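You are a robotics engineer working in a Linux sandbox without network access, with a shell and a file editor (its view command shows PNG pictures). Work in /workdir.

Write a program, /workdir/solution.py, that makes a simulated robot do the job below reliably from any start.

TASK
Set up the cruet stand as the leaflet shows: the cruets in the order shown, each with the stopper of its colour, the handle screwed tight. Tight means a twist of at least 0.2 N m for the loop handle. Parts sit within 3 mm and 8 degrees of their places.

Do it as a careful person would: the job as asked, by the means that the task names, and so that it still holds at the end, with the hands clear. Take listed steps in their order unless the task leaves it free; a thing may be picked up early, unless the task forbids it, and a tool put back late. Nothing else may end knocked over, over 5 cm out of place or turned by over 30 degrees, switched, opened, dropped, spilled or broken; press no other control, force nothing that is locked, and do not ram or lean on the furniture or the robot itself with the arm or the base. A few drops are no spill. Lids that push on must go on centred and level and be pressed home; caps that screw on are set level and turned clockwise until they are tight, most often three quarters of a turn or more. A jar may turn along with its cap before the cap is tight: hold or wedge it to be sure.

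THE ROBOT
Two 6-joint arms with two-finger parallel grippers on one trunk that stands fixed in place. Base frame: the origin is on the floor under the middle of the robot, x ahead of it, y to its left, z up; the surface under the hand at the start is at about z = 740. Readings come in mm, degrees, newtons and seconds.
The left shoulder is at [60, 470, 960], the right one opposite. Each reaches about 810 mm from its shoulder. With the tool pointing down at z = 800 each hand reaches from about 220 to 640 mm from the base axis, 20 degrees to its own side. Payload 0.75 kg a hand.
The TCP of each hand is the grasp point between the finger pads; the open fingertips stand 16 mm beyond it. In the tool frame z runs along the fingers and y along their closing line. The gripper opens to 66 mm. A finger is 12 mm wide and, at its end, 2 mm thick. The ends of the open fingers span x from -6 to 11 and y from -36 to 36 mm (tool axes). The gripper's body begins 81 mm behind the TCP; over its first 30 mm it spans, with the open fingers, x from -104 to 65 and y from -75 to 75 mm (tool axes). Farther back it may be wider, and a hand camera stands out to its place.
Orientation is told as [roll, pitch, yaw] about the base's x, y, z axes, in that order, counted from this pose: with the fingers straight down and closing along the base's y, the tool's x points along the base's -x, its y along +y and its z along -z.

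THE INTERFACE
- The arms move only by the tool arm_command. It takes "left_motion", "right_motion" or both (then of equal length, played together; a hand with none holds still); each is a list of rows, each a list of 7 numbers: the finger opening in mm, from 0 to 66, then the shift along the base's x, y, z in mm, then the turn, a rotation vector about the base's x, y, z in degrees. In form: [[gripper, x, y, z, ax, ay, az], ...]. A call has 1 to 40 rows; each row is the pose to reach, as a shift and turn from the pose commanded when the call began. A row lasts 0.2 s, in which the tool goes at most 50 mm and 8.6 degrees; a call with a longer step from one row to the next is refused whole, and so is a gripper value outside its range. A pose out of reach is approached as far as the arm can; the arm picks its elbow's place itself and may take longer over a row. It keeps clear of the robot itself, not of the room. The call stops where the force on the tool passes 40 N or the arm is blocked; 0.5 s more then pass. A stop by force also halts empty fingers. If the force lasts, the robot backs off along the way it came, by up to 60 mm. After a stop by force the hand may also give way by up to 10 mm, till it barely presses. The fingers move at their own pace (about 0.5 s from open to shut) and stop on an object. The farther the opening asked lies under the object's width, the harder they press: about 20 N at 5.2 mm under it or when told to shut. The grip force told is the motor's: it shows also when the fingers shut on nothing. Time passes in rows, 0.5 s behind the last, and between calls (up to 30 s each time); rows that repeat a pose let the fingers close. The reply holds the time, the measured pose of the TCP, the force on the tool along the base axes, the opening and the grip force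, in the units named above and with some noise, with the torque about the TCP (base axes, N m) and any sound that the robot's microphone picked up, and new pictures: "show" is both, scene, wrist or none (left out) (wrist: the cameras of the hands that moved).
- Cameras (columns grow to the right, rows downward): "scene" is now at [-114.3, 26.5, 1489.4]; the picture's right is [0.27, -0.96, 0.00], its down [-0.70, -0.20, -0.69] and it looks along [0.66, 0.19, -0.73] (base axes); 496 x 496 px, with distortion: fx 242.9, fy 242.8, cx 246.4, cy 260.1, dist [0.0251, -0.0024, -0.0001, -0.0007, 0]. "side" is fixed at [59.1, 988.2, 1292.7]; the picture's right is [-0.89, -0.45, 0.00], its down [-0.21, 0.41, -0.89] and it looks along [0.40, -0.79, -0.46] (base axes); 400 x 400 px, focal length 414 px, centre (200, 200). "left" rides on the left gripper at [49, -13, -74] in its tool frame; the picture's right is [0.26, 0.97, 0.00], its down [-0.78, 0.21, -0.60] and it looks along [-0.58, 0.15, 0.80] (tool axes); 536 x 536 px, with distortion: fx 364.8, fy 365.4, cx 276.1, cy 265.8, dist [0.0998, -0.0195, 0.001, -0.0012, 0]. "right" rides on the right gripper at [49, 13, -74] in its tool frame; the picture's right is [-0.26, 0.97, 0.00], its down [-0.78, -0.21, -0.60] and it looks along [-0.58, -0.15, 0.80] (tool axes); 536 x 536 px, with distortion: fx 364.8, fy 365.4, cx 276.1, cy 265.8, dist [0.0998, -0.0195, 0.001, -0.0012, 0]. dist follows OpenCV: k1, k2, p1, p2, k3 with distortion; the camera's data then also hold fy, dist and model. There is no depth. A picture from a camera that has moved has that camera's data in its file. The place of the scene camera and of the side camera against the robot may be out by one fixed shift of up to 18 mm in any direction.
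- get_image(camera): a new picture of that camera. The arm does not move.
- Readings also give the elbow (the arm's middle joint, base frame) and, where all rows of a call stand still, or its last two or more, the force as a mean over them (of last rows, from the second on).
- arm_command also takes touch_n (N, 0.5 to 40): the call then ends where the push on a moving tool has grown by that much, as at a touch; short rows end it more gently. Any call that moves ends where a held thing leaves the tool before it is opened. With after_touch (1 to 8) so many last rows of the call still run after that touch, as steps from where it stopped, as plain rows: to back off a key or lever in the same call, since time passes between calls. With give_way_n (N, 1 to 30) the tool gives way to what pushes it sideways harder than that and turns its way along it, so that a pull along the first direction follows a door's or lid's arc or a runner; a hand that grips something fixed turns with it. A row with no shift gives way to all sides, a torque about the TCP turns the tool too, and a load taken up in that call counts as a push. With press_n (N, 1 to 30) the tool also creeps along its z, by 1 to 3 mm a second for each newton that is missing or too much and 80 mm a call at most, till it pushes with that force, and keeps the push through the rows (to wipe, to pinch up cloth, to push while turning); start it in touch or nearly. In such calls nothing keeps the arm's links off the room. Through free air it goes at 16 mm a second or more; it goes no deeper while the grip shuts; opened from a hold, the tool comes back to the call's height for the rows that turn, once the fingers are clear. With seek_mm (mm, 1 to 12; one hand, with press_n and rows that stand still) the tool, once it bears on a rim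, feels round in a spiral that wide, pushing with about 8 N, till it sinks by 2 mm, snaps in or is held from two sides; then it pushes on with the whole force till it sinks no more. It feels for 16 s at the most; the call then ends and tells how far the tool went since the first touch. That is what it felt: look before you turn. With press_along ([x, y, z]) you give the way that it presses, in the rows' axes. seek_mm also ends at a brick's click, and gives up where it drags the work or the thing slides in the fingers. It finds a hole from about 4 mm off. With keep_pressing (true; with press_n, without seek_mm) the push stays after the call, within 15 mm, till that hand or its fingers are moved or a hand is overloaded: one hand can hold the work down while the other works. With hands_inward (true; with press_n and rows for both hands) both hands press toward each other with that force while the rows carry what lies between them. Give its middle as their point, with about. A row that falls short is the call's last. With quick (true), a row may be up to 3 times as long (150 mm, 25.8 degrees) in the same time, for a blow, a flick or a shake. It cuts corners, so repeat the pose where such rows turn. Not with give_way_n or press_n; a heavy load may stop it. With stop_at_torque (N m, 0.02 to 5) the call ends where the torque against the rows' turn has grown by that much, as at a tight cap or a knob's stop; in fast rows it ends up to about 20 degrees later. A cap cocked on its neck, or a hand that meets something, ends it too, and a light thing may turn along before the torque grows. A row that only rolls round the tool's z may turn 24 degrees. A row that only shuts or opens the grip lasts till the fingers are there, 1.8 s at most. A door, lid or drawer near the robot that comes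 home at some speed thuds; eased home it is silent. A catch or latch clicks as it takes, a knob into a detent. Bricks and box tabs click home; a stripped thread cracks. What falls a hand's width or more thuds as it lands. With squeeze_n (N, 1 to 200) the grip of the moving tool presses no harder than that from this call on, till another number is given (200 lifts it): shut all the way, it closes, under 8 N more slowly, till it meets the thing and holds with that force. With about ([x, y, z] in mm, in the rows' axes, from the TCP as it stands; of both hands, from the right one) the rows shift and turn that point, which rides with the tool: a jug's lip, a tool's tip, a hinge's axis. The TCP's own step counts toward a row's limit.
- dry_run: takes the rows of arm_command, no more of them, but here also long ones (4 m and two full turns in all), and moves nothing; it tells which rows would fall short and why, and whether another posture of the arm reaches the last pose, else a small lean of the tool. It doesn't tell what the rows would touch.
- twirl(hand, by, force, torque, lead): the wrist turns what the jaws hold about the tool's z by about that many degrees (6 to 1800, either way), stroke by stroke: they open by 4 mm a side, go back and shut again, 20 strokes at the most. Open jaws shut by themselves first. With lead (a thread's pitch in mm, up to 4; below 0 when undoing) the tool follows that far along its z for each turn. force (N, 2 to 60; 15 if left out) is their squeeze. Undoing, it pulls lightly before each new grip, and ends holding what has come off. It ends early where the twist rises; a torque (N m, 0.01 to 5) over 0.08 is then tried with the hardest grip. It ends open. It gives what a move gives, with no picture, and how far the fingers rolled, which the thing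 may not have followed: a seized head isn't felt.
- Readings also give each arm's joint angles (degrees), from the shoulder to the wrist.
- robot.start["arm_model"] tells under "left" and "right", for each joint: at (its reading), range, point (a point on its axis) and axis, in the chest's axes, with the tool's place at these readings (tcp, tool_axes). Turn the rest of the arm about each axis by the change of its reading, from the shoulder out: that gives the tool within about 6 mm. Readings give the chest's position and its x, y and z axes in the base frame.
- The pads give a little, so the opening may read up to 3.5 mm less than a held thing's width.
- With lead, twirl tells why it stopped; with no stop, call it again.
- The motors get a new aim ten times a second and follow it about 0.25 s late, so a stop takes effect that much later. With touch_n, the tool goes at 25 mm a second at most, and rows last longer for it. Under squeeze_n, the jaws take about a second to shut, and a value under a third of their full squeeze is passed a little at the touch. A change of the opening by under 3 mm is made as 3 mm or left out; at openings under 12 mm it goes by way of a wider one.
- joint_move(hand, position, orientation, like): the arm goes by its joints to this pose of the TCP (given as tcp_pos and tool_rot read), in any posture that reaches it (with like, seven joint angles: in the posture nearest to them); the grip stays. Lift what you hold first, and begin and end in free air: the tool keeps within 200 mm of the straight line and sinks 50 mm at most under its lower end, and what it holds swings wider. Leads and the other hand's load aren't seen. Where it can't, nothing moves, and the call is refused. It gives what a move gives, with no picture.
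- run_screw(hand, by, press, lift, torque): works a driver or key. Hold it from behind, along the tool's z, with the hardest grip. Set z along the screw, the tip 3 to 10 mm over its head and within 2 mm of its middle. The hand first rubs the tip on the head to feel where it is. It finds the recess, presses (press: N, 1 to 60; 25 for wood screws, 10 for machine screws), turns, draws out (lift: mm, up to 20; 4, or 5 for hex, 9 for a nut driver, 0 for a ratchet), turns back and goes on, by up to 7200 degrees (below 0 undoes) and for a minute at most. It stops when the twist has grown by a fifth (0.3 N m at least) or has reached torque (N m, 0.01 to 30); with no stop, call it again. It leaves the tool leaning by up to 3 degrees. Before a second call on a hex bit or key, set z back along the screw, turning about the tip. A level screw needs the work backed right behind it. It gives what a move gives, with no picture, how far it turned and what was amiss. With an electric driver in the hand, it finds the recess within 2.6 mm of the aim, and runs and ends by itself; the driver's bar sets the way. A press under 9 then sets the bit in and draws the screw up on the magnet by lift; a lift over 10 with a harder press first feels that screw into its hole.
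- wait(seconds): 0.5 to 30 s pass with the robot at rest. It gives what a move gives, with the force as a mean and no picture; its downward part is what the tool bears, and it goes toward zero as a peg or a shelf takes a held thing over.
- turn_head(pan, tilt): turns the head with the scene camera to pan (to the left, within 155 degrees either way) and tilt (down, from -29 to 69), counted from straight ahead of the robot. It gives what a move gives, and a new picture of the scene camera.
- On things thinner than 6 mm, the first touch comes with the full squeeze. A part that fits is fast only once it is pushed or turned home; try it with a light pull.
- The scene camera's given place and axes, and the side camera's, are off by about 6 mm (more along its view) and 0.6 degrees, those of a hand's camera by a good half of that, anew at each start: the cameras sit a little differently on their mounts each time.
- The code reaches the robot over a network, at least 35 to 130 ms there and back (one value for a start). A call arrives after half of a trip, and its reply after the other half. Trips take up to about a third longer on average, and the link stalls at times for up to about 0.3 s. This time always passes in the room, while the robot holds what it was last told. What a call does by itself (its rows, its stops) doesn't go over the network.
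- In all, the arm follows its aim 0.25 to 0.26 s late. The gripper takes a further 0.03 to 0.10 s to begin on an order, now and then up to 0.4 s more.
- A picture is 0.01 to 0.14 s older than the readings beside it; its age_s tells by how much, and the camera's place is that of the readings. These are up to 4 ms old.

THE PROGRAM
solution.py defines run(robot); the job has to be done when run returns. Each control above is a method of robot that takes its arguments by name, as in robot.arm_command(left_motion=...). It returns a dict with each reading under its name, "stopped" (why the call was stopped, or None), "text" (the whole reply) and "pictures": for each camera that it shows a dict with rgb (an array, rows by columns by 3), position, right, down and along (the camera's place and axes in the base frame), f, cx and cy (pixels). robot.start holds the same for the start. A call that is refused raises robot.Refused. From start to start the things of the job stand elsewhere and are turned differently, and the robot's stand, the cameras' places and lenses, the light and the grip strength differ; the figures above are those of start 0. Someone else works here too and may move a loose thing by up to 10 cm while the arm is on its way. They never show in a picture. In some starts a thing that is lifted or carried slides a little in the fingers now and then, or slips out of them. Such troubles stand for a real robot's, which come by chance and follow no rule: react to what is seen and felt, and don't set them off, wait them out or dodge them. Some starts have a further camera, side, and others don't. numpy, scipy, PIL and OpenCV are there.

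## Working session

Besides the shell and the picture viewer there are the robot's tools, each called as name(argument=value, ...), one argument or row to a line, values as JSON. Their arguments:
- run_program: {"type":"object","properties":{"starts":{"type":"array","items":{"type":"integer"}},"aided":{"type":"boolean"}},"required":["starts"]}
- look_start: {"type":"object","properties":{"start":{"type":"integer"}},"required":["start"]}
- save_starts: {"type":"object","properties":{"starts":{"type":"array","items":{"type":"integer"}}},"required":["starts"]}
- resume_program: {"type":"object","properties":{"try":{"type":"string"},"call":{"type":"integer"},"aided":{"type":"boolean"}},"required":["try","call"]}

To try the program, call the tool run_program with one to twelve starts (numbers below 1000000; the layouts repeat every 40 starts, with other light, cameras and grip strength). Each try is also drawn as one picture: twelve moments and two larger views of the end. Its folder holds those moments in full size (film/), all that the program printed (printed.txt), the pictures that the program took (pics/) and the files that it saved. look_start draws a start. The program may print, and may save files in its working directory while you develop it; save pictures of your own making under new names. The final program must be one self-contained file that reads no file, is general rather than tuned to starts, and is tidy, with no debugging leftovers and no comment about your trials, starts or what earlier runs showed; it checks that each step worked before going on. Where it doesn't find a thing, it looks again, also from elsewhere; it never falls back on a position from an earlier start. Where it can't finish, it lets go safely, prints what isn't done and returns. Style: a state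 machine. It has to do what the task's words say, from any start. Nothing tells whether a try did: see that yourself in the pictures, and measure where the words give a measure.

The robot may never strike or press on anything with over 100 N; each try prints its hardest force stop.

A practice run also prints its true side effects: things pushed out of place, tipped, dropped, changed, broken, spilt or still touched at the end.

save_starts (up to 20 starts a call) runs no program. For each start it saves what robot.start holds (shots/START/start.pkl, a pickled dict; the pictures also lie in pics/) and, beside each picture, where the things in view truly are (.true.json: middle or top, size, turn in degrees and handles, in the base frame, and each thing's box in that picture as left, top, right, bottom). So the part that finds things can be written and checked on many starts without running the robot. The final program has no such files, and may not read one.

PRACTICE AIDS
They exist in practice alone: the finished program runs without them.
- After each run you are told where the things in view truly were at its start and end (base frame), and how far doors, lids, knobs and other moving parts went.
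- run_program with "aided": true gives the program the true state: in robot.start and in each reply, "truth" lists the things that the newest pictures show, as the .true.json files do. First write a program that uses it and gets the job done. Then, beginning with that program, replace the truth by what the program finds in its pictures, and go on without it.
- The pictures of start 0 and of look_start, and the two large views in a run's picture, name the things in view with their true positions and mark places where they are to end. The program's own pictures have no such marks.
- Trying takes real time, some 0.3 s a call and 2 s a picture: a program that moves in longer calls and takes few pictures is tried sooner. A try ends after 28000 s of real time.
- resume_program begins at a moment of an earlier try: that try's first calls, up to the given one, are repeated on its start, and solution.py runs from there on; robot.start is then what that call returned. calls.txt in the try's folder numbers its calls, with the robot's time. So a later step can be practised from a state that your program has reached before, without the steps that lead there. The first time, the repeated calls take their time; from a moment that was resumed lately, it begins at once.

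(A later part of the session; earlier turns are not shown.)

```bash
cd /workdir && ls && wc -l src/*.py && cat src/j_job.py
```

```text
base0.py
build.sh
bundle.py
cam0.py
cl.py
dev.py
eps.pkl
exp1.py
exp2.py
exp3.py
exp4.py
exp5.py
exp6.py
exp7.py
exp8.py
exp9.py
exp_base.py
exp_motion.py
fin.py
fr.py
fr2.py
fr3.py
fr4.py
kin0.py
lg.py
lib.py
mock.py
mont.py
o1.txt
o2.txt
ortho.py
p.py
pics
plot.py
runs
shapefit.py
shapes0.py
shapes1.py
shots
solution.py
src
start0
sub.py
sv.py
t1.py
t10.py
t11.py
t12.py
t13.py
t14.py
t15.py
t16.py
t17.py
t18.py
t19.py
t2.py
t20.py
t21.py
t22.py
t23.py
t24.py
t25.py
t26.py
t27.py
t28.py
t29.py
t3.py
t30.py
t31.py
t32.py
t33.py
t34.py
t35.py
t36.py
t37.py
t38.py
t39.py
t4.py
t40.py
t5.py
t6.py
t7.py
t8.py
t9.py
tr.sh
tru.py
v
view0.py
vw.py
   158 src/a_geom.py
   142 src/b_solids.py
    75 src/c_parts.py
   172 src/d_view.py
   183 src/e_arm.py
   102 src/f_world.py
   135 src/g_find.py
   198 src/h_scene.py
   272 src/i_plan.py
   554 src/j_job.py
  1991 total


# ---------------------------------------------------------------- the job, a state machine

STEPS = ("frame", "cruet", "stopper", "handle")
ENTRY = {"frame": STUD_TOP - FRAME_SEAT, "cruet": FRAME_SEAT + RING_HEIGHT - DISC_TOP, "stopper": PEG_LENGTH,
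         "handle": STUD_TOP - HANDLE_SEAT}  # how far over its seat a part first meets the stand
THREAD = 3.6  # how far over its seat the handle rests on the thread
LOOKOUTS = [(330, 70, -15, -15), (420, 130, -15, 5), (390, 200, -5, -25), (430, 320, 15, -10), (380, 400, -15, -25)]
TIGHT, STROKE_END = 0.35, 100.0
MOST_TRIES, MOST_SETBACKS, MOST_SURVEYS, MOST_MOVES = 4, 25, 9, 90


class Job:
    """Each state is a method that returns the next state."""

    def __init__(self, robot):
        self.arms = [Arm(robot, "left"), Arm(robot, "right")]
        self.stand, self.frame, self.handle, self.block = (Thing(kind) for kind in ("stand", "frame", "handle", "block"))
        self.cruets, self.stoppers = ({colour: Thing(kind, colour) for colour in TINTS} for kind in ("cruet", "stopper"))
        self.scene = Scene(self.arms, [*self.cruets.values(), self.stand, self.frame, self.block, *self.stoppers.values(), self.handle])
        self.arm, self.move, self.shots = self.arms[0], None, []
        self.first_ring, self.unchecked = 45.0, [self.handle, *self.stoppers.values()]
        self.tight, self.turned, self.frictions = False, 0.0, [0.1]
        self.setbacks = self.surveys = self.moves = 0

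    def run(self):
        state = self.survey
        while state:
            try:
                state = self.step(state)
            except Exception as setback:
                print("Setback:", setback)
                self.blame()
                self.setbacks += 1
                state = self.recover if self.setbacks < MOST_SETBACKS + 6 else self.finish

    def step(self, state):
        return state()

    # ------------------------------------------------------------ helpers

    def seat(self, thing, base=None):
        """Where a part belongs, going by the parts under it, or on a stand at base."""
        stand = base or self.stand.pose
        floor = stand.p[2]
        if thing.kind in ("frame", "handle"):
            height = FRAME_SEAT if thing is self.frame else HANDLE_SEAT
            return Pose([*stand([0, 0, POST_TOP + 8])[:2], floor + height], spun(stand, 0).R)
        frame = self.frame.pose if self.frame.seated else stand
        first = np.argmax([frame.R @ ring @ direction(self.first_ring) for ring in RINGS])
        place = frame(RINGS[(first + self.scene.order.index(thing.colour)) % 4])
        if thing.kind == "cruet":
            return Pose([*place[:2], floor + DISC_TOP])
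        cruet = self.cruets[thing.colour]
        mouth = cruet.pose([0, 0, CRUET_HEIGHT]) if cruet.seated else [*place[:2], floor + DISC_TOP + CRUET_HEIGHT]
        return Pose(mouth - PEG_LENGTH * UP)

    def sits(self, thing, pose, above, beside=4):
        miss = pose.p - self.seat(thing).p
        return norm(miss[:2]) < beside and miss[2] < above + THREAD * (thing is self.handle) and angle_between(pose.axis, UP) < 8

    def blame(self):
        """The present hold has not worked, so others are liked better from now on."""
        if self.move:
            self.move.thing.failed_holds[self.move.arm, self.move.grasp] += 1
            self.move.false_stops += [self.move.stop.p] if self.move.stop else []

    def look(self):
        shot = self.arm.take_picture()
        self.check_hold()
        self.scene.observe(shot)
        return shot

    def use(self, arm):
        """Parks the other arm, out to its own side."""
        for other in self.arms:
            park = Pose([370, -440 * other.chain.sign, 1020], tool_axes(0))
            if other is not arm and norm(other.pose.p - park.p) > 70:
                other.opening = 66.0
                self.travel(other, park)
        self.arm = arm or self.arm

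    def travel(self, arm, tool):
        """Swings to a tool pose, rising and drawing back on the way as far as needed."""
        start, goal = arm.angles, arm.chain.inverse(tool)
        if goal is None:
            raise Setback("a pose is out of reach")
        if self.scene.clutter is None:
            return arm.run(arm.arc(goal))
        terrain, points = Terrain(self.scene), hand_points(66)
        if arm.held:
            points = np.r_[points, arm.held.grip(np.concatenate(arm.held.shape.pieces))[::3]]
        best, least = None, np.inf
        for rise, back in itertools.product((0, 25, 50, 80, 120), (0, 30, 70)):
            path = arm.arc(goal, np.array([-back, 0, rise]))
            if path and (rise + back) / 60 < least:
                cost = (rise + back) / 60 + max(terrain.crowding(arm.chain.forward(q)(points), 1e3) for q in path[1:-1])
                best, least = (path, cost) if cost < least else (best, least)
        if least > 1e3:
            raise Setback("there is no free way for the %s arm" % arm.side)
        arm.run(best)

    def rise(self, height):
        """Straight up to this height of the hand, or as near as the arm reaches."""
        for z in np.arange(height, self.arm.pose.p[2] + 5, -10):
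            tool = Pose([*self.arm.pose.p[:2], z], self.arm.pose.R)
            if self.arm.chain.inverse(tool.raised(8)) is not None:
                return self.arm.go(tool, 15)

    def press_down(self, tool, arrived, touches=(10, 12)):
        """Down toward a tool pose until it has arrived or bears on something; friction may feign a touch."""
        for touch in touches:
            before = self.arm.pose.p[2]
            stopped = self.arm.follow(self.arm.line(tool, 2.5), touch_n=touch)
            self.check_hold()
            if not stopped or arrived() or before - self.arm.pose.p[2] < 1:
                break

    def check_hold(self):
        if self.arm.held and self.arm.width < self.move.grasp.width / 3:
            raise Setback("the %s slipped out of the fingers" % self.arm.held.name)

    def let_go(self, pose, opening):
        arm, thing = self.arm, self.arm.held
        arm.set_opening(opening)
        arm.held = None
        self.scene.rest(thing, pose, 2, 5)
        self.scene.loosen([thing], 0, 0, 1.5 * thing.seated)

    def release(self, *poses):
        """Lets the held thing go, and sees from above at which of these poses it has come to rest."""
        thing = self.arm.held
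        self.arm.relax()
        self.let_go(poses[0], self.move.grasp.opening)
        height = self.arm.pose.p[2]
        self.rise(height + 45)
        self.arm.set_opening(66.0)
        shot = self.arm.take_picture()
        thing.pose = self.scene.likeliest(shot, thing, poses)
        self.scene.observe(shot)
        self.rise(height + LIFT)

    def waiting(self):
        return [thing for kind in STEPS for thing in self.scene.parts if thing.kind == kind and not thing.seated]

    def viewpoints(self, over, count):
        """Tool poses over the stand, the easiest first, each turned well away from those before it."""
        terrain = Terrain(self.scene, [self.stand])
        costs = {spin: terrain.tool_cost(self.arm, spun(self.stand.pose, spin) @ over, 66) for spin in ANY_SPIN}
        while count and self.stand.pose and min(costs.values()) < np.inf:
            count, spin = count - 1, min(costs, key=costs.get)
            costs = {other: cost + 3 * (abs(wrap(other - spin)) < 50) for other, cost in costs.items()}
            yield spun(self.stand.pose, spin) @ over

    # ------------------------------------------------------------ states

    def survey(self):
        """Looks over the table with both hands, from other places each time, for all that is missing."""
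        scene, shots = self.scene, []
        if self.surveys == MOST_SURVEYS:
            return self.finish
        shift, turn = [(0, 0, 0), (-20, 40, -20), (20, -10, -30)][self.surveys % 3], (0, 25, -20)[self.surveys % 3]
        self.surveys += 1
        for arm in self.arms:
            self.use(arm)
            arm.opening, mirror = 66.0, -arm.chain.sign
            for x, y, yaw, tilt in LOOKOUTS:
                self.travel(arm, Pose(np.add([x, y, 1000], shift) * [1, mirror, 1], tool_axes((yaw + turn) * mirror, tilt)))
                shots.append(arm.take_picture())
            if arm not in scene.table_colour:
                scene.table_colour[arm] = np.median([table_colour(shot, scene.blockers(shot)) for shot in shots[-5:]], axis=0)
        for shot in shots:
            scene.observe(shot)
        for thing in scene.things:
            if thing is self.block and not scene.order:
                scene.read_leaflet(shots)
            if not thing.pose:
                scene.find(thing, shots)
        self.shots += shots
        if not scene.order or not all(thing.pose for thing in scene.parts):
            return self.survey
        scene.map_table(self.shots)
        self.shots, scene.lost = [], False
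        return self.choose

    def choose(self):
        """Picks the next thing to do: the first of the leaflet's steps that isn't done."""
        scene, self.move = self.scene, None
        self.moves += 1
        if self.moves > MOST_MOVES or self.setbacks > MOST_SETBACKS:
            return self.finish
        if scene.lost or not all(thing.pose for thing in scene.parts):
            return self.survey
        if self.tight and not self.waiting():
            return self.inspect
        worker = min(self.arms, key=lambda arm: norm(arm.chain.shoulder - self.frame.middle))
        for scene.margin in (4.0, 0.0):
            if not self.frame.seated and screwing_cost(worker, self.stand.pose.p, Terrain(scene, scene.parts)) > 2.5:
                self.move = self.make_way(worker)
            elif not self.frame.seated and self.stand.shape is SHAPES["stand"]:
                self.use(worker)
                return self.study_post
            else:
                self.move = (self.frame.seated and self.clear_ahead()) or self.next_move()
            if self.move:
                return self.approach
        print("No way to go on was found; looking again.")
        return self.survey

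    def next_move(self):
        """A move for one of the parts that are due, the nearest to the stand first."""
        waiting = self.waiting()
        if not waiting:
            return plan_turn(self.handle, Terrain(self.scene, [self.handle]), self.arms)
        due = sorted((thing for thing in waiting if thing.kind == waiting[0].kind), key=lambda thing: norm(thing.middle - self.stand.middle))
        moves = (plan_move(thing, self.seat(thing), Terrain(self.scene, [thing]), self.arms) for thing in due)
        return next(filter(None, moves), None) or self.free_up(due[0])

    def put_aside(self, thing, bodies, base=None):
        """The move of a thing to a stop that is clear of these (shape, pose) pairs."""
        now, later = Terrain(self.scene, [thing]), Terrain(self.scene, [thing], bodies)
        return plan_move(thing, self.seat(thing, base), now, self.arms, later)

    def free_up(self, thing):
        """The move of a loose neighbour that keeps the hands from a thing."""
        for other in sorted(self.waiting(), key=lambda other: norm(other.middle - thing.middle))[1:4]:
            if plan_move(thing, self.seat(thing), Terrain(self.scene, [thing, other]), self.arms):
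                move = self.put_aside(other, [(self.stand.shape, Pose([*thing.middle[:2], TABLE]))])
                if move:
                    return move
        return None

    def make_way(self, worker):
        """The slide of the stand into good reach, or first the move of a thing that lies in its way."""
        for _, way, blocking in slide_ways(self.stand, self.scene, worker)[:10]:
            move = plan_slide(self.stand, way, Terrain(self.scene, [self.stand] + blocking), self.arms)
            if move and blocking:
                move = self.put_aside(blocking[0], [(self.stand.shape, Pose(point)) for point in way], move.destination)
            if move:
                return move
        return None

    def clear_ahead(self):
        """The move of a thing that would be hard to get at once the cruets and stoppers are on the stand."""
        scene, waiting = self.scene, self.waiting()
        for thing in [thing for thing in self.unchecked if thing in waiting and thing.kind != waiting[0].kind]:
            others = [other for other in waiting if other.colour and other is not thing]
            placed = [(other.shape, self.seat(other)) for other in others]
            later = plan_move(thing, self.seat(thing), Terrain(scene, [thing] + others, placed), self.arms)
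            now = None if later and later.cost < 14 else self.put_aside(thing, placed)
            if later or now:
                self.unchecked.remove(thing)
            move = now if not later or (now and now.cost < later.cost - 2) else None
            if move or (not later and (move := self.free_up(thing))):
                return move
        return None

    def study_post(self):
        """Looks at the square post from several sides until two views agree on how it is turned."""
        stand, arm, yaws, place = self.stand, self.arm, [], self.stand.middle
        arm.opening = 66.0
        for tool in self.viewpoints(GRASPS["stand"][0].pose.raised(50), 4):
            self.travel(arm, tool.raised(60))
            self.look()
            if not stand.pose or norm(stand.middle - place) > 20:
                return self.choose
            arm.go(tool)
            shot = self.look()
            self.rise(tool.p[2] + 60)
            if not stand.pose:
                return self.choose
            yaw = self.scene.post_yaw(shot, stand)
            agreeing = [other for other, _ in yaws if abs(wrap(other - yaw, 90)) < 7]
            yaws.append((yaw, shot))
            self.scene.note("post", yaw)
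            if agreeing:
                self.scene.give_post(stand, yaw + wrap(agreeing[0] - yaw, 90) / 2)
                for _, shot in yaws:
                    self.scene.enter(shot)
                    self.scene.follow(shot, stand)
                return self.choose
        raise Setback("the post could not be made out")

    def approach(self):
        """Brings the open fingers round the thing, looking on the way down whether it is still there."""
        move, thing, arm = self.move, self.move.thing, self.move.arm
        self.use(arm)
        planned, arm.opening = move.tool(), 66.0

        def still_there():
            shot = self.look()
            if thing.pose and thing.colour and arm.pose.p[2] > planned.p[2] + 60:
                self.scene.check_stance(shot, thing)
            return thing.pose and norm(move.tool().p - planned.p) < 20 and norm(rotvec(move.tool().R @ planned.R.T)) < 20

        self.travel(arm, planned.raised(LIFT))
        if not still_there():
            return self.choose
        arm.go(move.tool().raised(40))
        if not still_there() or Terrain(self.scene, [thing]).strikes(move.tool()(hand_points(move.grasp.opening))):
            return self.withdraw
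        planned, arm.opening = move.tool(), move.grasp.opening
        arm.go(planned.raised(28), 6)
        arm.settle(planned.raised(26), within=1.2, height_within=6)
        stopped = arm.follow(arm.line(planned, 4), touch_n=16)
        if stopped and arm.pose.p[2] > planned.p[2] + 5:
            raise Setback("the fingers met something over the %s" % thing.name)
        arm.settle(planned, within=2, height_within=3)
        if not still_there() or norm(move.tool().p - planned.p) > 7:
            return self.withdraw
        arm.settle(move.tool(), within=1.2, height_within=1.8)
        return self.grip if norm(move.tool().p - arm.pose.p) < 3.5 else self.withdraw

    def withdraw(self):
        self.blame()
        self.rise(TABLE + 190)
        return self.choose

    def grip(self):
        arm, thing, grasp = self.arm, self.move.thing, self.move.grasp
        held = spun(thing.pose, self.move.spin)
        self.scene.note("grip", thing, arm.pose.inverse()(self.move.tool().p), rotvec(arm.pose.R @ self.move.tool().R.T))
        arm.set_opening(0)
        if not grasp.fits(arm.width):
            width = arm.width
            arm.set_opening(grasp.opening)
            raise Setback("the fingers closed to %.1f mm on the %s" % (width, thing.name))
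        grip = arm.pose.inverse() @ held
        pads = grip([0, 0, grasp.height])
        thing.grip = grip.turned(swing(grip.axis, grip.axis * [1, not grasp.aligns, 1]), pads).shifted([0, -pads[1], 0])
        arm.held, thing.pose, self.move.origin = thing, None, arm.pose
        if thing is self.stand or thing.seated:
            return self.slide if thing is self.stand else self.screw
        height = arm.pose.p[2]
        self.rise(height + 40)
        self.look()
        self.rise(height + LIFT)
        return self.carry

    def slide(self):
        """Slides the stand over the table. It trails behind the command, so the hand goes on until it is there."""
        arm, stand, goal = self.arm, self.stand, self.move.destination.p
        aim = arm.pose.raised(3)
        for _ in range(4):
            miss = (goal - (arm.pose @ stand.grip).p) * [1, 1, 0]
            if norm(miss) < 6:
                break
            start, aim = aim, aim.shifted(miss)
            count = int(norm(miss) / 5) + 2
            arm.run([arm.solve(start.toward(aim, k / count)) for k in range(1, count + 1)])
        arm.relax()
        self.look()
        pose = arm.pose @ stand.grip
        stand.shape = SHAPES["stand"]
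        self.release(Pose([*pose.p[:2], TABLE]))
        return self.choose

    def carry(self):
        """Takes the held thing over its seat or its stop, or to another stop if the hand can't get there."""
        arm, thing, move = self.arm, self.arm.held, self.move
        self.check_hold()
        terrain = Terrain(self.scene)
        ready = self.stand.pose and (self.frame.seated or self.stand.shape is not SHAPES["stand"])
        if ready and not (move.destination or move.stop) and move.tries < MOST_TRIES and self.setbacks <= MOST_SETBACKS:
            cost, move.spin = terrain.best_spin(arm, thing.grip.inverse(), move.grasp.opening, self.seat(thing), self.seat_spins(thing))
            if cost < np.inf:
                self.travel(arm, self.tool_over(LIFT))
                return self.insert
        move.stop = plan_stop(move, terrain)
        self.travel(arm, move.stop.raised(LIFT))
        return self.set_down

    def seat_spins(self, thing):
        """The handle goes on with the wrist wound back for a stroke."""
        if thing is not self.handle:
            return seat_spins(thing.kind)
        ahead = heading(self.stand.pose.p - self.arm.chain.shoulder) - heading(self.stand.pose.R[:, 0])
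        return [ahead - turn for turn in (0, 20)]

    def tool_over(self, height):
        """The tool pose that has the held thing so high over its seat."""
        thing = self.arm.held
        return spun(self.seat(thing), self.move.spin).raised(height) @ thing.grip.inverse()

    def height_left(self):
        thing = self.arm.held
        return (self.arm.pose @ thing.grip).p[2] - self.seat(thing).p[2]

    def set_down(self):
        """Lowers the held thing at its stop until it, or a fingertip, is on the table."""
        arm, thing, move = self.arm, self.arm.held, self.move
        move.tries += 1
        axis, may_retry = thing.grip.axis, move.tries < 2 * MOST_TRIES
        arm.go(move.stop.raised(40))
        self.look()
        if may_retry and angle_between(axis, thing.grip.axis) > 4 and not move.grasp.skew:
            self.rise(move.stop.p[2] + LIFT)
            return self.carry
        points = np.r_[thing.grip(np.concatenate(thing.shape.pieces)), hand_points(arm.width)]

        def clearance(tool):
            return tool(points)[:, 2].min() - TABLE

        tool = move.stop.raised(-clearance(move.stop))
        arm.go(tool.raised(10), 8)
        arm.settle(tool.raised(8), within=3, height_within=4)
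        self.press_down(tool.raised(-4), lambda: clearance(arm.pose) < 1.5)
        if may_retry and clearance(arm.pose) > 6:
            raise Setback("the %s met something over the table" % thing.name)
        pose = arm.pose @ thing.grip
        lying = is_lying(pose)
        self.release(resting(thing.kind, pose(thing.shape.middle), heading(pose.axis if lying else pose.R[:, 0]), lying))
        return self.choose

    def insert(self):
        """Lines the held part up with its seat by sight and lowers it until it is home."""
        arm, thing = self.arm, self.arm.held
        entry, depth = ENTRY[thing.kind], THREAD * (thing is self.handle)
        self.move.tries += 1
        for height in (entry + 35, entry + 10):
            before = self.seat(thing).p
            arm.go(self.tool_over(height), 15)
            shot = self.look()
            if not self.stand.pose or norm(self.seat(thing).p - before) > 20:
                raise Setback("the stand is not where it was")
        if not shot.verdicts[thing]:
            self.move.tries = MOST_TRIES
            raise Setback("the %s can't be made out in the fingers" % thing.name)
        arm.settle(self.tool_over(entry + 8), thing.grip.p, within=1.2, height_within=4)
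        arm.settle(self.tool_over(entry + 3), thing.grip.p, height_within=2)
        self.scene.note("entry", thing, (arm.pose @ thing.grip).p - self.seat(thing).p)
        self.press_down(self.tool_over(depth - 6), lambda: self.height_left() < depth + 2.5, (8,) if depth else (10, 12))
        self.scene.note("down", thing, (arm.pose @ thing.grip).p - self.seat(thing).p)
        self.scene.loosen(self.scene.assembly(), 1, 1)
        self.look()
        pose = arm.pose @ thing.grip
        self.scene.note("in", thing, pose.p - self.seat(thing).p, angle_between(pose.axis, UP))
        if not self.sits(thing, pose, POST_TOP - FRAME_SEAT if thing is self.frame else 3, 9):  # let go, it slides down its post
            raise Setback("the %s did not go home" % thing.name)
        thing.seated = True
        if thing is self.handle:
            self.turned = 0.0
            return self.screw
        self.release(spun(Pose(self.seat(thing).p, pose.R), 0), *[pose] * (self.height_left() > 4))
        thing.seated = bool(thing.pose) and self.sits(thing, thing.pose, 2.5)
        if thing is self.frame and thing.seated:
            self.first_ring = heading(self.seat(self.cruets[self.scene.order[0]]).p - thing.pose.p)
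        return self.choose

    def turn_handle(self, angle, step, **options):
        before = self.arm.wound
        stopped = self.arm.follow(self.arm.roll(angle, step), **options)
        self.turned += self.arm.wound - before
        self.check_hold()
        return stopped

    def twist(self):
        """The torque against the clockwise turn, less what the wrist's friction makes of it."""
        return -self.arm.moment @ self.arm.pose.axis - np.median(self.frictions)

    def screw(self):
        """One clockwise stroke of the wrist with the handle, to its end or until the twist grows."""
        arm = self.arm
        pressing = {"press_n": 6} if self.turned > 360 * (THREAD + 1.5) else {}
        stopped = self.turn_handle(max(STROKE_END - arm.wound, 5), 5, stop_at_torque=TIGHT - 0.1, **pressing)
        self.scene.note("stroke", self.turned, bool(stopped), self.twist(), arm.width, arm.pose.p)
        if stopped or self.twist() > TIGHT / 2:
            return self.tighten
        self.frictions.append(-arm.moment @ arm.pose.axis)
        return self.regrip if self.turned < 360 * 3 * THREAD else self.finish

    def regrip(self):
        """Lets the handle go, winds the wrist back by a half turn and takes the loop again."""
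        arm, handle, move = self.arm, self.handle, self.move
        pose = Pose(self.seat(handle).raised(max(THREAD - self.turned / 360, 0)).p, (arm.pose @ handle.grip).R)
        self.let_go(spun(pose, 0), 62)
        arm.run(arm.roll(-180, 8))
        self.scene.loosen(self.scene.assembly(), 1.5, 2)
        self.look()
        move.spin = min((0, 180), key=lambda spin: norm(rotvec((spun(handle.pose, spin) @ move.grasp.pose).R @ arm.pose.R.T)))
        arm.settle(move.tool(), within=1.0, height_within=2.5)
        return self.grip

    def tighten(self):
        """Turns on by small steps until the wrist feels a twist well over what the task asks."""
        arm, handle = self.arm, self.handle
        while self.twist() < TIGHT:
            if arm.wound > STROKE_END + 35:
                return self.regrip
            before = self.turned
            if self.turn_handle(4, 2) or self.turned < before + 0.5:
                raise Setback("the wrist does not turn")
            self.scene.note("tighten", self.turned, self.twist(), arm.width)
        arm.relax()
        self.scene.loosen(self.scene.assembly(), 2, 4)
        self.look()
        pose = arm.pose @ handle.grip
        self.scene.note("tight", pose.p - self.seat(handle).p, angle_between(pose.axis, UP))
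        if self.turned < 360 * (THREAD - 2) and not self.sits(handle, pose, 2 - THREAD):
            self.turn_handle(-min(self.turned + 30, arm.wound + 150), 5)
            raise Setback("the handle jams on the thread")
        self.tight = True
        self.release(spun(Pose(self.seat(handle).p, pose.R), 0))
        return self.choose

    def inspect(self):
        """Looks the finished stand over from two sides."""
        verdicts = []
        for tool in self.viewpoints(Pose([0, 0, 205], tool_axes(0)), 2):
            self.travel(self.arm, tool)
            verdicts.append(self.look().verdicts)
        for thing in (*self.cruets.values(), *self.stoppers.values()):
            seen = [verdict.get(thing) for verdict in verdicts]
            self.scene.note("inspect", thing, tuple(seen), thing.pose.p - self.seat(thing).p, angle_between(thing.pose.axis, UP))
            thing.seated = self.sits(thing, thing.pose, 3)
            if seen == [False, False]:
                thing.pose, thing.seated = None, False
        return self.choose if self.waiting() else self.finish

    def recover(self):
        """After a setback: up and away, and on with the held thing or with a fresh look."""
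        arm, thing = self.arm, self.arm.held
        arm.relax()
        arm.set_opening(arm.opening)
        if thing and (thing is self.stand or thing.seated):
            self.let_go(spun(arm.pose @ thing.grip, 0), self.move.grasp.opening)
        elif thing and arm.width < self.move.grasp.width / 3:
            arm.held = None
        self.rise(max(TABLE + 190, min(arm.pose.p[2] + 70, 990)))
        self.scene.loosen(self.scene.assembly(), 2, 2)
        if not arm.held:
            arm.set_opening(66.0)
        if self.scene.clutter is None:
            return self.survey
        self.look()
        return self.carry if arm.held else self.choose

    def finish(self):
        """Lets go of whatever is still held where it finds a rest, takes the hands away and tells how things stand."""
        undone = ["the %s is not in its place" % thing.name for thing in self.waiting()]
        undone += ["the handle is not tight"] * (not self.tight)
        print("Not done: " + "; ".join(undone) if undone else "The cruet stand is set up.")
        with contextlib.suppress(Setback):
            if self.arm.held:
                self.arm.follow(self.arm.line(Pose([*self.arm.pose.p[:2], TABLE + 20], self.arm.pose.R), 4), touch_n=10)
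                self.arm.set_opening(62)
                self.arm.held = None
            self.rise(TABLE + 210)
            self.use(None)


def run(robot):
    Job(robot).run()
```

```bash
cd /workdir && cat src/i_plan.py
```

```text
# ---------------------------------------------------------------- planning grasps and ways

LIFT = 105.0
BODY_FRONT, BODY_TOP = 172.0, 890.0
STOP_COST, SKEW_COST, FAILURE_COST = 6.0, 4.0, 2.5


def lattice(first, second, first_z, second_z):
    """Points on the faces of a block between two rectangles (x0, x1, y0, y1) at two heights."""
    points = []
    for share in np.linspace(0, 1, int(abs(first_z - second_z) / 9) + 2):
        x0, x1, y0, y1 = np.array(first) + share * (np.array(second) - first)
        xs, ys = np.linspace(x0, x1, int((x1 - x0) / 9) + 2), np.linspace(y0, y1, int((y1 - y0) / 9) + 2)
        points += [(x, y, first_z + share * (second_z - first_z)) for x in xs for y in ys
                   if share == 0 or x in (x0, x1) or y in (y0, y1)]
    return np.array(points)


@functools.cache
def hand_points(opening):
    """The outside of the hand in the tool's frame."""
    finger = np.r_[lattice((-1, 9, 0, 2), (-24, 24, 5, 27), 16, -45), lattice((-24, 24, 5, 40), (-24, 24, 5, 40), -45, -81)]
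    finger = finger + [0, opening / 2, 0]
    rail = lattice((-27, 27, -78, 78), (-27, 27, -78, 78), -78, -111)
    camera = lattice((24, 66, -35, 35), (24, 78, -35, 35), -69, -120)
    housing = lattice((-113, -24, -30, 30), (-113, -24, -30, 30), -99, -135)
    wrist = lattice((-45, 45, -45, 45), (-45, 45, -45, 45), -170, -245)[::5]
    return np.r_[finger, finger * [1, -1, 1], rail, camera, housing, wrist]


class Grasp:
    """A way to hold a part: the pads close on its axis at a height, the fingers pitched away from that axis.

    In the part's frame, pose is the tool's before the fingers close, and hold is the tool's after that."""

    def __init__(self, height, depth, width, opening, pitch, seats=True, across=False):
        self.height, self.width, self.opening, self.pitch, self.skew, self.aligns = height, width, opening, pitch, 0, True
        self.seating_cost = abs(pitch - 10) / 25 if seats else np.inf
        R = tool_axes(90 * across, pitch)
        self.pose = self.hold = Pose(UP * height - R @ [0 if across else 3.4, 0, depth], R)

    def askew(self, kind, skew):
        """Turns the grasp about the vertical for a lying part. All but a stopper swing into line as the fingers close."""
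        self.skew, self.aligns, self.seating_cost = skew, kind != "stopper", np.inf
        self.pose = self.pose.turned(rot(skew * rot_axis(1, -LYING[kind][0] * np.sign(self.pitch)) @ UP), UP * self.height)
        self.hold = self.hold if self.aligns else self.pose
        return self

    def fits(self, width):
        return width > self.width / 2 and abs(width - self.width) < (15 if self.skew else 3)


GRASPS = {
    "stand": [Grasp(30 + pitch / 20, 8, 20.6, 44, pitch) for pitch in (0, 20, 35, 48)],
    "frame": [Grasp(13 + pitch / 10, 7, 23.2, 38, pitch, seats=pitch < 30) for pitch in (0, 15, 25, 40)],
    "cruet": [Grasp(78.5, 12.5, 19.7, 42, pitch) for pitch in (8, 20, 30, 40, 48, -20, -48)]
    + [Grasp(40, 8, 37, 60, pitch, seats=False) for pitch in (90, -90, 120, -120)]
    + [Grasp(78.5, 11, 19.7, 34, pitch, seats=False) for pitch in (90, -90)]
    + [Grasp(35, 8, 37, 66, pitch).askew("cruet", skew) for pitch in (50, -50, 130, -130) for skew in (25, -25)],
    "stopper": [Grasp(26, 10, 19.2, 40, pitch) for pitch in (15, 28, 38, 46, -20, -36, 60, -60, 76, -76)]
    + [Grasp(26, 11, 19.2, 32, pitch, seats=False) for pitch in (90, -90, 110, -110, 125)]
    + [Grasp(9, 13, 10.6, 26, pitch, seats=False) for pitch in (90, -90, 115)]
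    + [Grasp(26, 10, 28, opening, pitch).askew("stopper", side * skew) for pitch in (32, -32, 120, -120)
       for skew, opening in ((30, 44), (60, 62)) for side in (1, -1)]
    + [Grasp(21, 10, 35, 60, pitch).askew("stopper", skew) for pitch in (76, 55, -55, 32, -32) for skew in (90, -90)],
    "handle": [Grasp(LOOP_CENTRE, 8, 5.2, 30, 0, across=True)]
    + [Grasp(42, 10, 11.5, 36, pitch, seats=False) for pitch in (96, -96, 72, -72, 120, -120, -138)]
    + [Grasp(42, 10, 11.5, 62, pitch, seats=False) for pitch in (52, -51, 60)]
    + [Grasp(30, 10.5, 13, 66, pitch).askew("handle", skew) for pitch in (52, -51, 140, -140) for skew in (25, -25)]
    + [Grasp(26, 10.5, 13, 66, pitch).askew("handle", skew) for pitch in (140, -140) for skew in (42, -42)]}
ANY_SPIN = range(0, 360, 15)


def is_lying(pose):
    return pose.axis[2] < 0.7


def spun(pose, spin):
    """A resting pose, set level and turned about the thing's own axis."""
    lean = angle_between(pose.axis, UP) if is_lying(pose) else 0.0
    yaw = heading(pose.axis if lean else pose.R[:, 0])
    return Pose(pose.p, rot_axis(2, yaw) @ rot_axis(1, lean) @ rot_axis(2, spin))


def spins(kind, pose):
    """The turns about its own axis that make no difference to how a resting thing can be grasped."""
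    if is_lying(pose) or kind == "handle":
        return (0, 180)
    return (0, 90, 180, 270) if kind == "frame" else ANY_SPIN


def seat_spins(kind):
    return (0, 90, 180, 270) if kind == "frame" else ANY_SPIN


def posture_cost(q):
    """How awkward a posture is: near a limit, or with the wrist straight or wound up."""
    if q is None or (q < JOINT_LOW + [12, 5, 22, 12, 125, 12]).any() or (q > JOINT_HIGH - [12, 3, 7, 12, 8, 12]).any():
        return np.inf
    return max(45 - q[4], 0) / 25 + max(q[1] - 63, 0) / 2 + (q[3] / 110) ** 2 + (q[5] / 170) ** 4


def stretch_cost(q):
    """The straighter the elbow, the less exactly the hand comes to rest."""
    return (0.13 / np.sin(np.radians(q[2] - 11.3) / 2) ** 2) ** 2


class Terrain:
    """How high everything stands that a hand has to keep clear of."""

    def __init__(self, scene, apart=(), more=()):
        bodies = [(thing.shape, thing.pose) for thing in scene.things if thing.pose and thing not in apart]
        self.heights = np.max([scene.clutter, scene.leaflets]
                              + [relief(*body) for body in bodies + list(more)], axis=0).astype(np.float32)
        self.tight, self.roomy = self.grown(scene.margin), self.grown(16)
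        self.free = ndimage.distance_transform_edt(np.pad(scene.on_table & (self.heights == 0), 1))[1:-1, 1:-1] * CELL

    def grown(self, margin):
        kernel = cv2.getStructuringElement(cv2.MORPH_ELLIPSE, (int(2 * margin / CELL) + 1,) * 2)
        heights = cv2.dilate(self.heights, kernel)
        return TABLE + heights + margin * (heights > 0)

    def strikes(self, points):
        heights = self.heights[cells(points)]
        return (points[:, 2] < TABLE + heights - 3)[heights > 0].sum() > 2

    def crowding(self, points, touch=np.inf):
        """Nothing with room to spare, and more the nearer the points come to something."""
        where = cells(points)
        if (points[:, 2] < self.tight[where]).any() or ((points[:, 0] < BODY_FRONT) & (points[:, 2] < BODY_TOP)).any():
            return touch
        return np.count_nonzero(points[:, 2] < self.roomy[where]) ** 0.5 / 4

    def tool_cost(self, arm, tool, opening):
        """The cost of coming straight down to a tool pose."""
        low = arm.chain.inverse(tool)
        cost = posture_cost(low)
        if cost < np.inf:
            cost += stretch_cost(low) + self.crowding(tool(hand_points(opening)))
        if cost < np.inf:
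            high = arm.chain.inverse(tool.raised(LIFT))
            cost += posture_cost(high) / 2 if high is not None and abs(high - low).max() < 60 else np.inf
        return cost

    def best_spin(self, arm, grip, opening, pose, options):
        """The least cost, and its spin, of having a thing at a pose with the tool at grip in the thing's frame."""
        return min((self.tool_cost(arm, spun(pose, spin) @ grip, opening), spin) for spin in options)

    def spots(self, radius, count=12):
        """Roomy places on the table, the nearest to its middle first."""
        worth = np.minimum(self.free - radius, 35) - np.linalg.norm(MAP[..., :2] - [420, 100], axis=2) / 12
        worth[self.free < radius + 10] = -np.inf
        spots = []
        while len(spots) < count and worth.max() > -np.inf:
            spots.append(MAP[np.unravel_index(worth.argmax(), worth.shape)])
            worth[np.linalg.norm(MAP - spots[-1], axis=2) < 70] = -np.inf
        return spots


class Move:
    """One pick and place. Without a destination, the thing goes to its seat."""

    def __init__(self, thing, arm, grasp, spin, destination, cost):
        self.thing, self.arm, self.grasp, self.spin, self.destination, self.cost = thing, arm, grasp, spin, destination, cost
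        self.tries, self.origin, self.stop, self.false_stops = 0, None, None, []

    def tool(self):
        return spun(self.thing.pose, self.spin) @ self.grasp.pose


def waysides(kind, terrain):
    """Poses in which a thing may be put down on its way."""
    stances = {"frame": [(yaw, False) for yaw in (0, 30, 60)],
               "handle": [(yaw, False) for yaw in (0, 45, 90, 135)]}.get(kind, [(0, False)])
    stances += [(yaw, True) for yaw in range(0, 360, 40) if kind in LYING]
    radius = {"frame": 70, "handle": 45, "cruet": 35, "stopper": 20}[kind]
    return [resting(kind, spot, yaw, lying) for spot in terrain.spots(radius) for yaw, lying in stances]


def plan_move(thing, seat, terrain, arms, aside=None):
    """The first move on the cheapest way to the seat, which may lead over a few stops on the table.

    With aside, a terrain, the thing is only to be put out of the way, at a stop that is free there."""
    picks = {(arm, grasp): terrain.best_spin(arm, grasp.pose, grasp.opening, thing.pose, spins(thing.kind, thing.pose))
             for arm in arms for grasp in GRASPS[thing.kind] if is_lying(thing.pose) or not grasp.skew}
    holds = [(arm, grasp) for (arm, grasp), (cost, _) in picks.items() if cost < np.inf or not grasp.skew]
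    askew = np.array([bool(grasp.skew) for _, grasp in holds])

    def costs(pose, options):
        return np.array([(aside or terrain).best_spin(arm, grasp.hold, grasp.opening, pose, options)[0]
                         if is_lying(pose) or not grasp.skew else np.inf for arm, grasp in holds])

    first = np.array([picks[hold][0] + FAILURE_COST * thing.failed_holds[hold] for hold in holds]) + SKEW_COST * askew
    onward = 2 * costs(seat, seat_spins(thing.kind)) + [grasp.seating_cost for _, grasp in holds]
    destinations = [None] * len(holds)
    if first.min() < np.inf and (aside or (first + onward).min() > STOP_COST + 2):
        stops = waysides(thing.kind, aside or terrain)
        table = np.reshape([costs(stop, spins(thing.kind, stop)) for stop in stops], (-1, len(holds)))
        for leg in range(3 if stops else 0):
            by_stop = table + (table + onward)[:, ~askew].min(1, keepdims=True) + STOP_COST
            for k in np.flatnonzero((by_stop.min(0) < onward) | bool(aside and leg == 2)):
                onward[k], destinations[k] = by_stop[:, k].min(), stops[by_stop[:, k].argmin()]
    k = np.argmin(first + onward)
    if (first + onward)[k] < np.inf and not (aside and destinations[k] is None):
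        return Move(thing, *holds[k], picks[holds[k]][1], destinations[k], first[k] + onward[k])
    return None


def plan_stop(move, terrain):
    """The tool pose that rests a held thing on the table: at its planned stop, or at another, or where it was taken."""
    thing, grip, planned = move.thing, move.thing.grip.inverse(), move.destination
    options = [(grip, waysides(thing.kind, terrain))]
    if planned and terrain.free[cells(planned(thing.shape.middle))] > 20:
        options = [(grip, [planned]), (move.grasp.hold, [planned] * is_lying(planned))] + options
    for hold, stops in options:
        tools = [(spun(stop, spin) @ hold, 3 * is_lying(stop)) for stop in stops for spin in spins(thing.kind, stop)]
        costs = [terrain.tool_cost(move.arm, tool, move.grasp.opening) + extra
                 if all(norm(tool.p - place) > 50 for place in move.false_stops) else np.inf for tool, extra in tools]
        if min(costs, default=np.inf) < np.inf:
            return tools[np.argmin(costs)][0]
    return move.origin


def plan_turn(handle, terrain, arms):
    """The best hold on the loop of a handle that is on the stud."""
    grasp = GRASPS["handle"][0]
    holds = [(*terrain.best_spin(arm, grasp.pose, grasp.opening, handle.pose, (0, 180)), arm) for arm in arms]
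    cost, spin, arm = min(holds, key=lambda hold: hold[0])
    return Move(handle, arm, grasp, spin, None, cost) if cost < np.inf else None


STAND_RADIUS = 74.0


def screwing_cost(arm, place, terrain):
    """The cost of a half turn of the handle on a stand at this place."""
    grasp, ahead = GRASPS["handle"][0], heading(place - arm.chain.shoulder)
    tools = [Pose(place * [1, 1, 0] + UP * (TABLE + HANDLE_SEAT), rot_axis(2, ahead - turn)) @ grasp.pose
             for turn in (0, 45, 90, 135, 180)]
    return max(terrain.tool_cost(arm, tool, grasp.opening) for tool in tools)


def slide_ways(stand, scene, arm):
    """Straight ways for the stand to places where it can be worked on, the best first, with what lies in each."""
    fixed, start, ways = Terrain(scene, scene.parts), stand.pose.p, []
    others = [(thing, MAP[relief(thing.shape, thing.pose) > 0, :2]) for thing in scene.parts if thing.pose and thing is not stand]
    for length, bearing in itertools.product(range(30, 241, 15), range(0, 360, 10)):
        way = start + np.linspace(0, length, 12)[:, None] * direction(bearing)
        room = fixed.free[cells(way)]
        if room.min() < min(room[0] - CELL, STAND_RADIUS + 10) or room[-1] < STAND_RADIUS + 10:
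            continue
        cost = 2 * screwing_cost(arm, way[-1], fixed) + length / 80
        if cost < np.inf:
            gaps = {thing: cdist(way[2:, :2], footprint).min() - STAND_RADIUS for thing, footprint in others}
            blocking = [thing for thing, gap in gaps.items() if gap < 10]
            near = min([gap for gap in gaps.values() if gap >= 10] + [room[2:].min() - STAND_RADIUS, 30])
            ways.append((cost + 6 * len(blocking) + (30 - near) / 10, way, blocking))
    return sorted(ways, key=lambda each: each[0])


def plan_slide(stand, way, terrain, arms):
    """The stand is too heavy to lift: the best hold for sliding it along a way."""
    def cost(arm, grasp, spin):
        tools = [Pose(point, spun(stand.pose, spin).R) @ grasp.pose for point in way[[0, 4, 8, -1]]]
        worst = max(terrain.tool_cost(arm, tool, grasp.opening) for tool in tools)
        return worst + grasp.pitch / 25 + FAILURE_COST * stand.failed_holds[arm, grasp]

    moves = [Move(stand, *hold, Pose(way[-1], stand.pose.R), cost(*hold))
             for hold in itertools.product(arms, GRASPS["stand"], ANY_SPIN)]
    return min((move for move in moves if move.cost < np.inf), key=lambda move: move.cost, default=None)
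```

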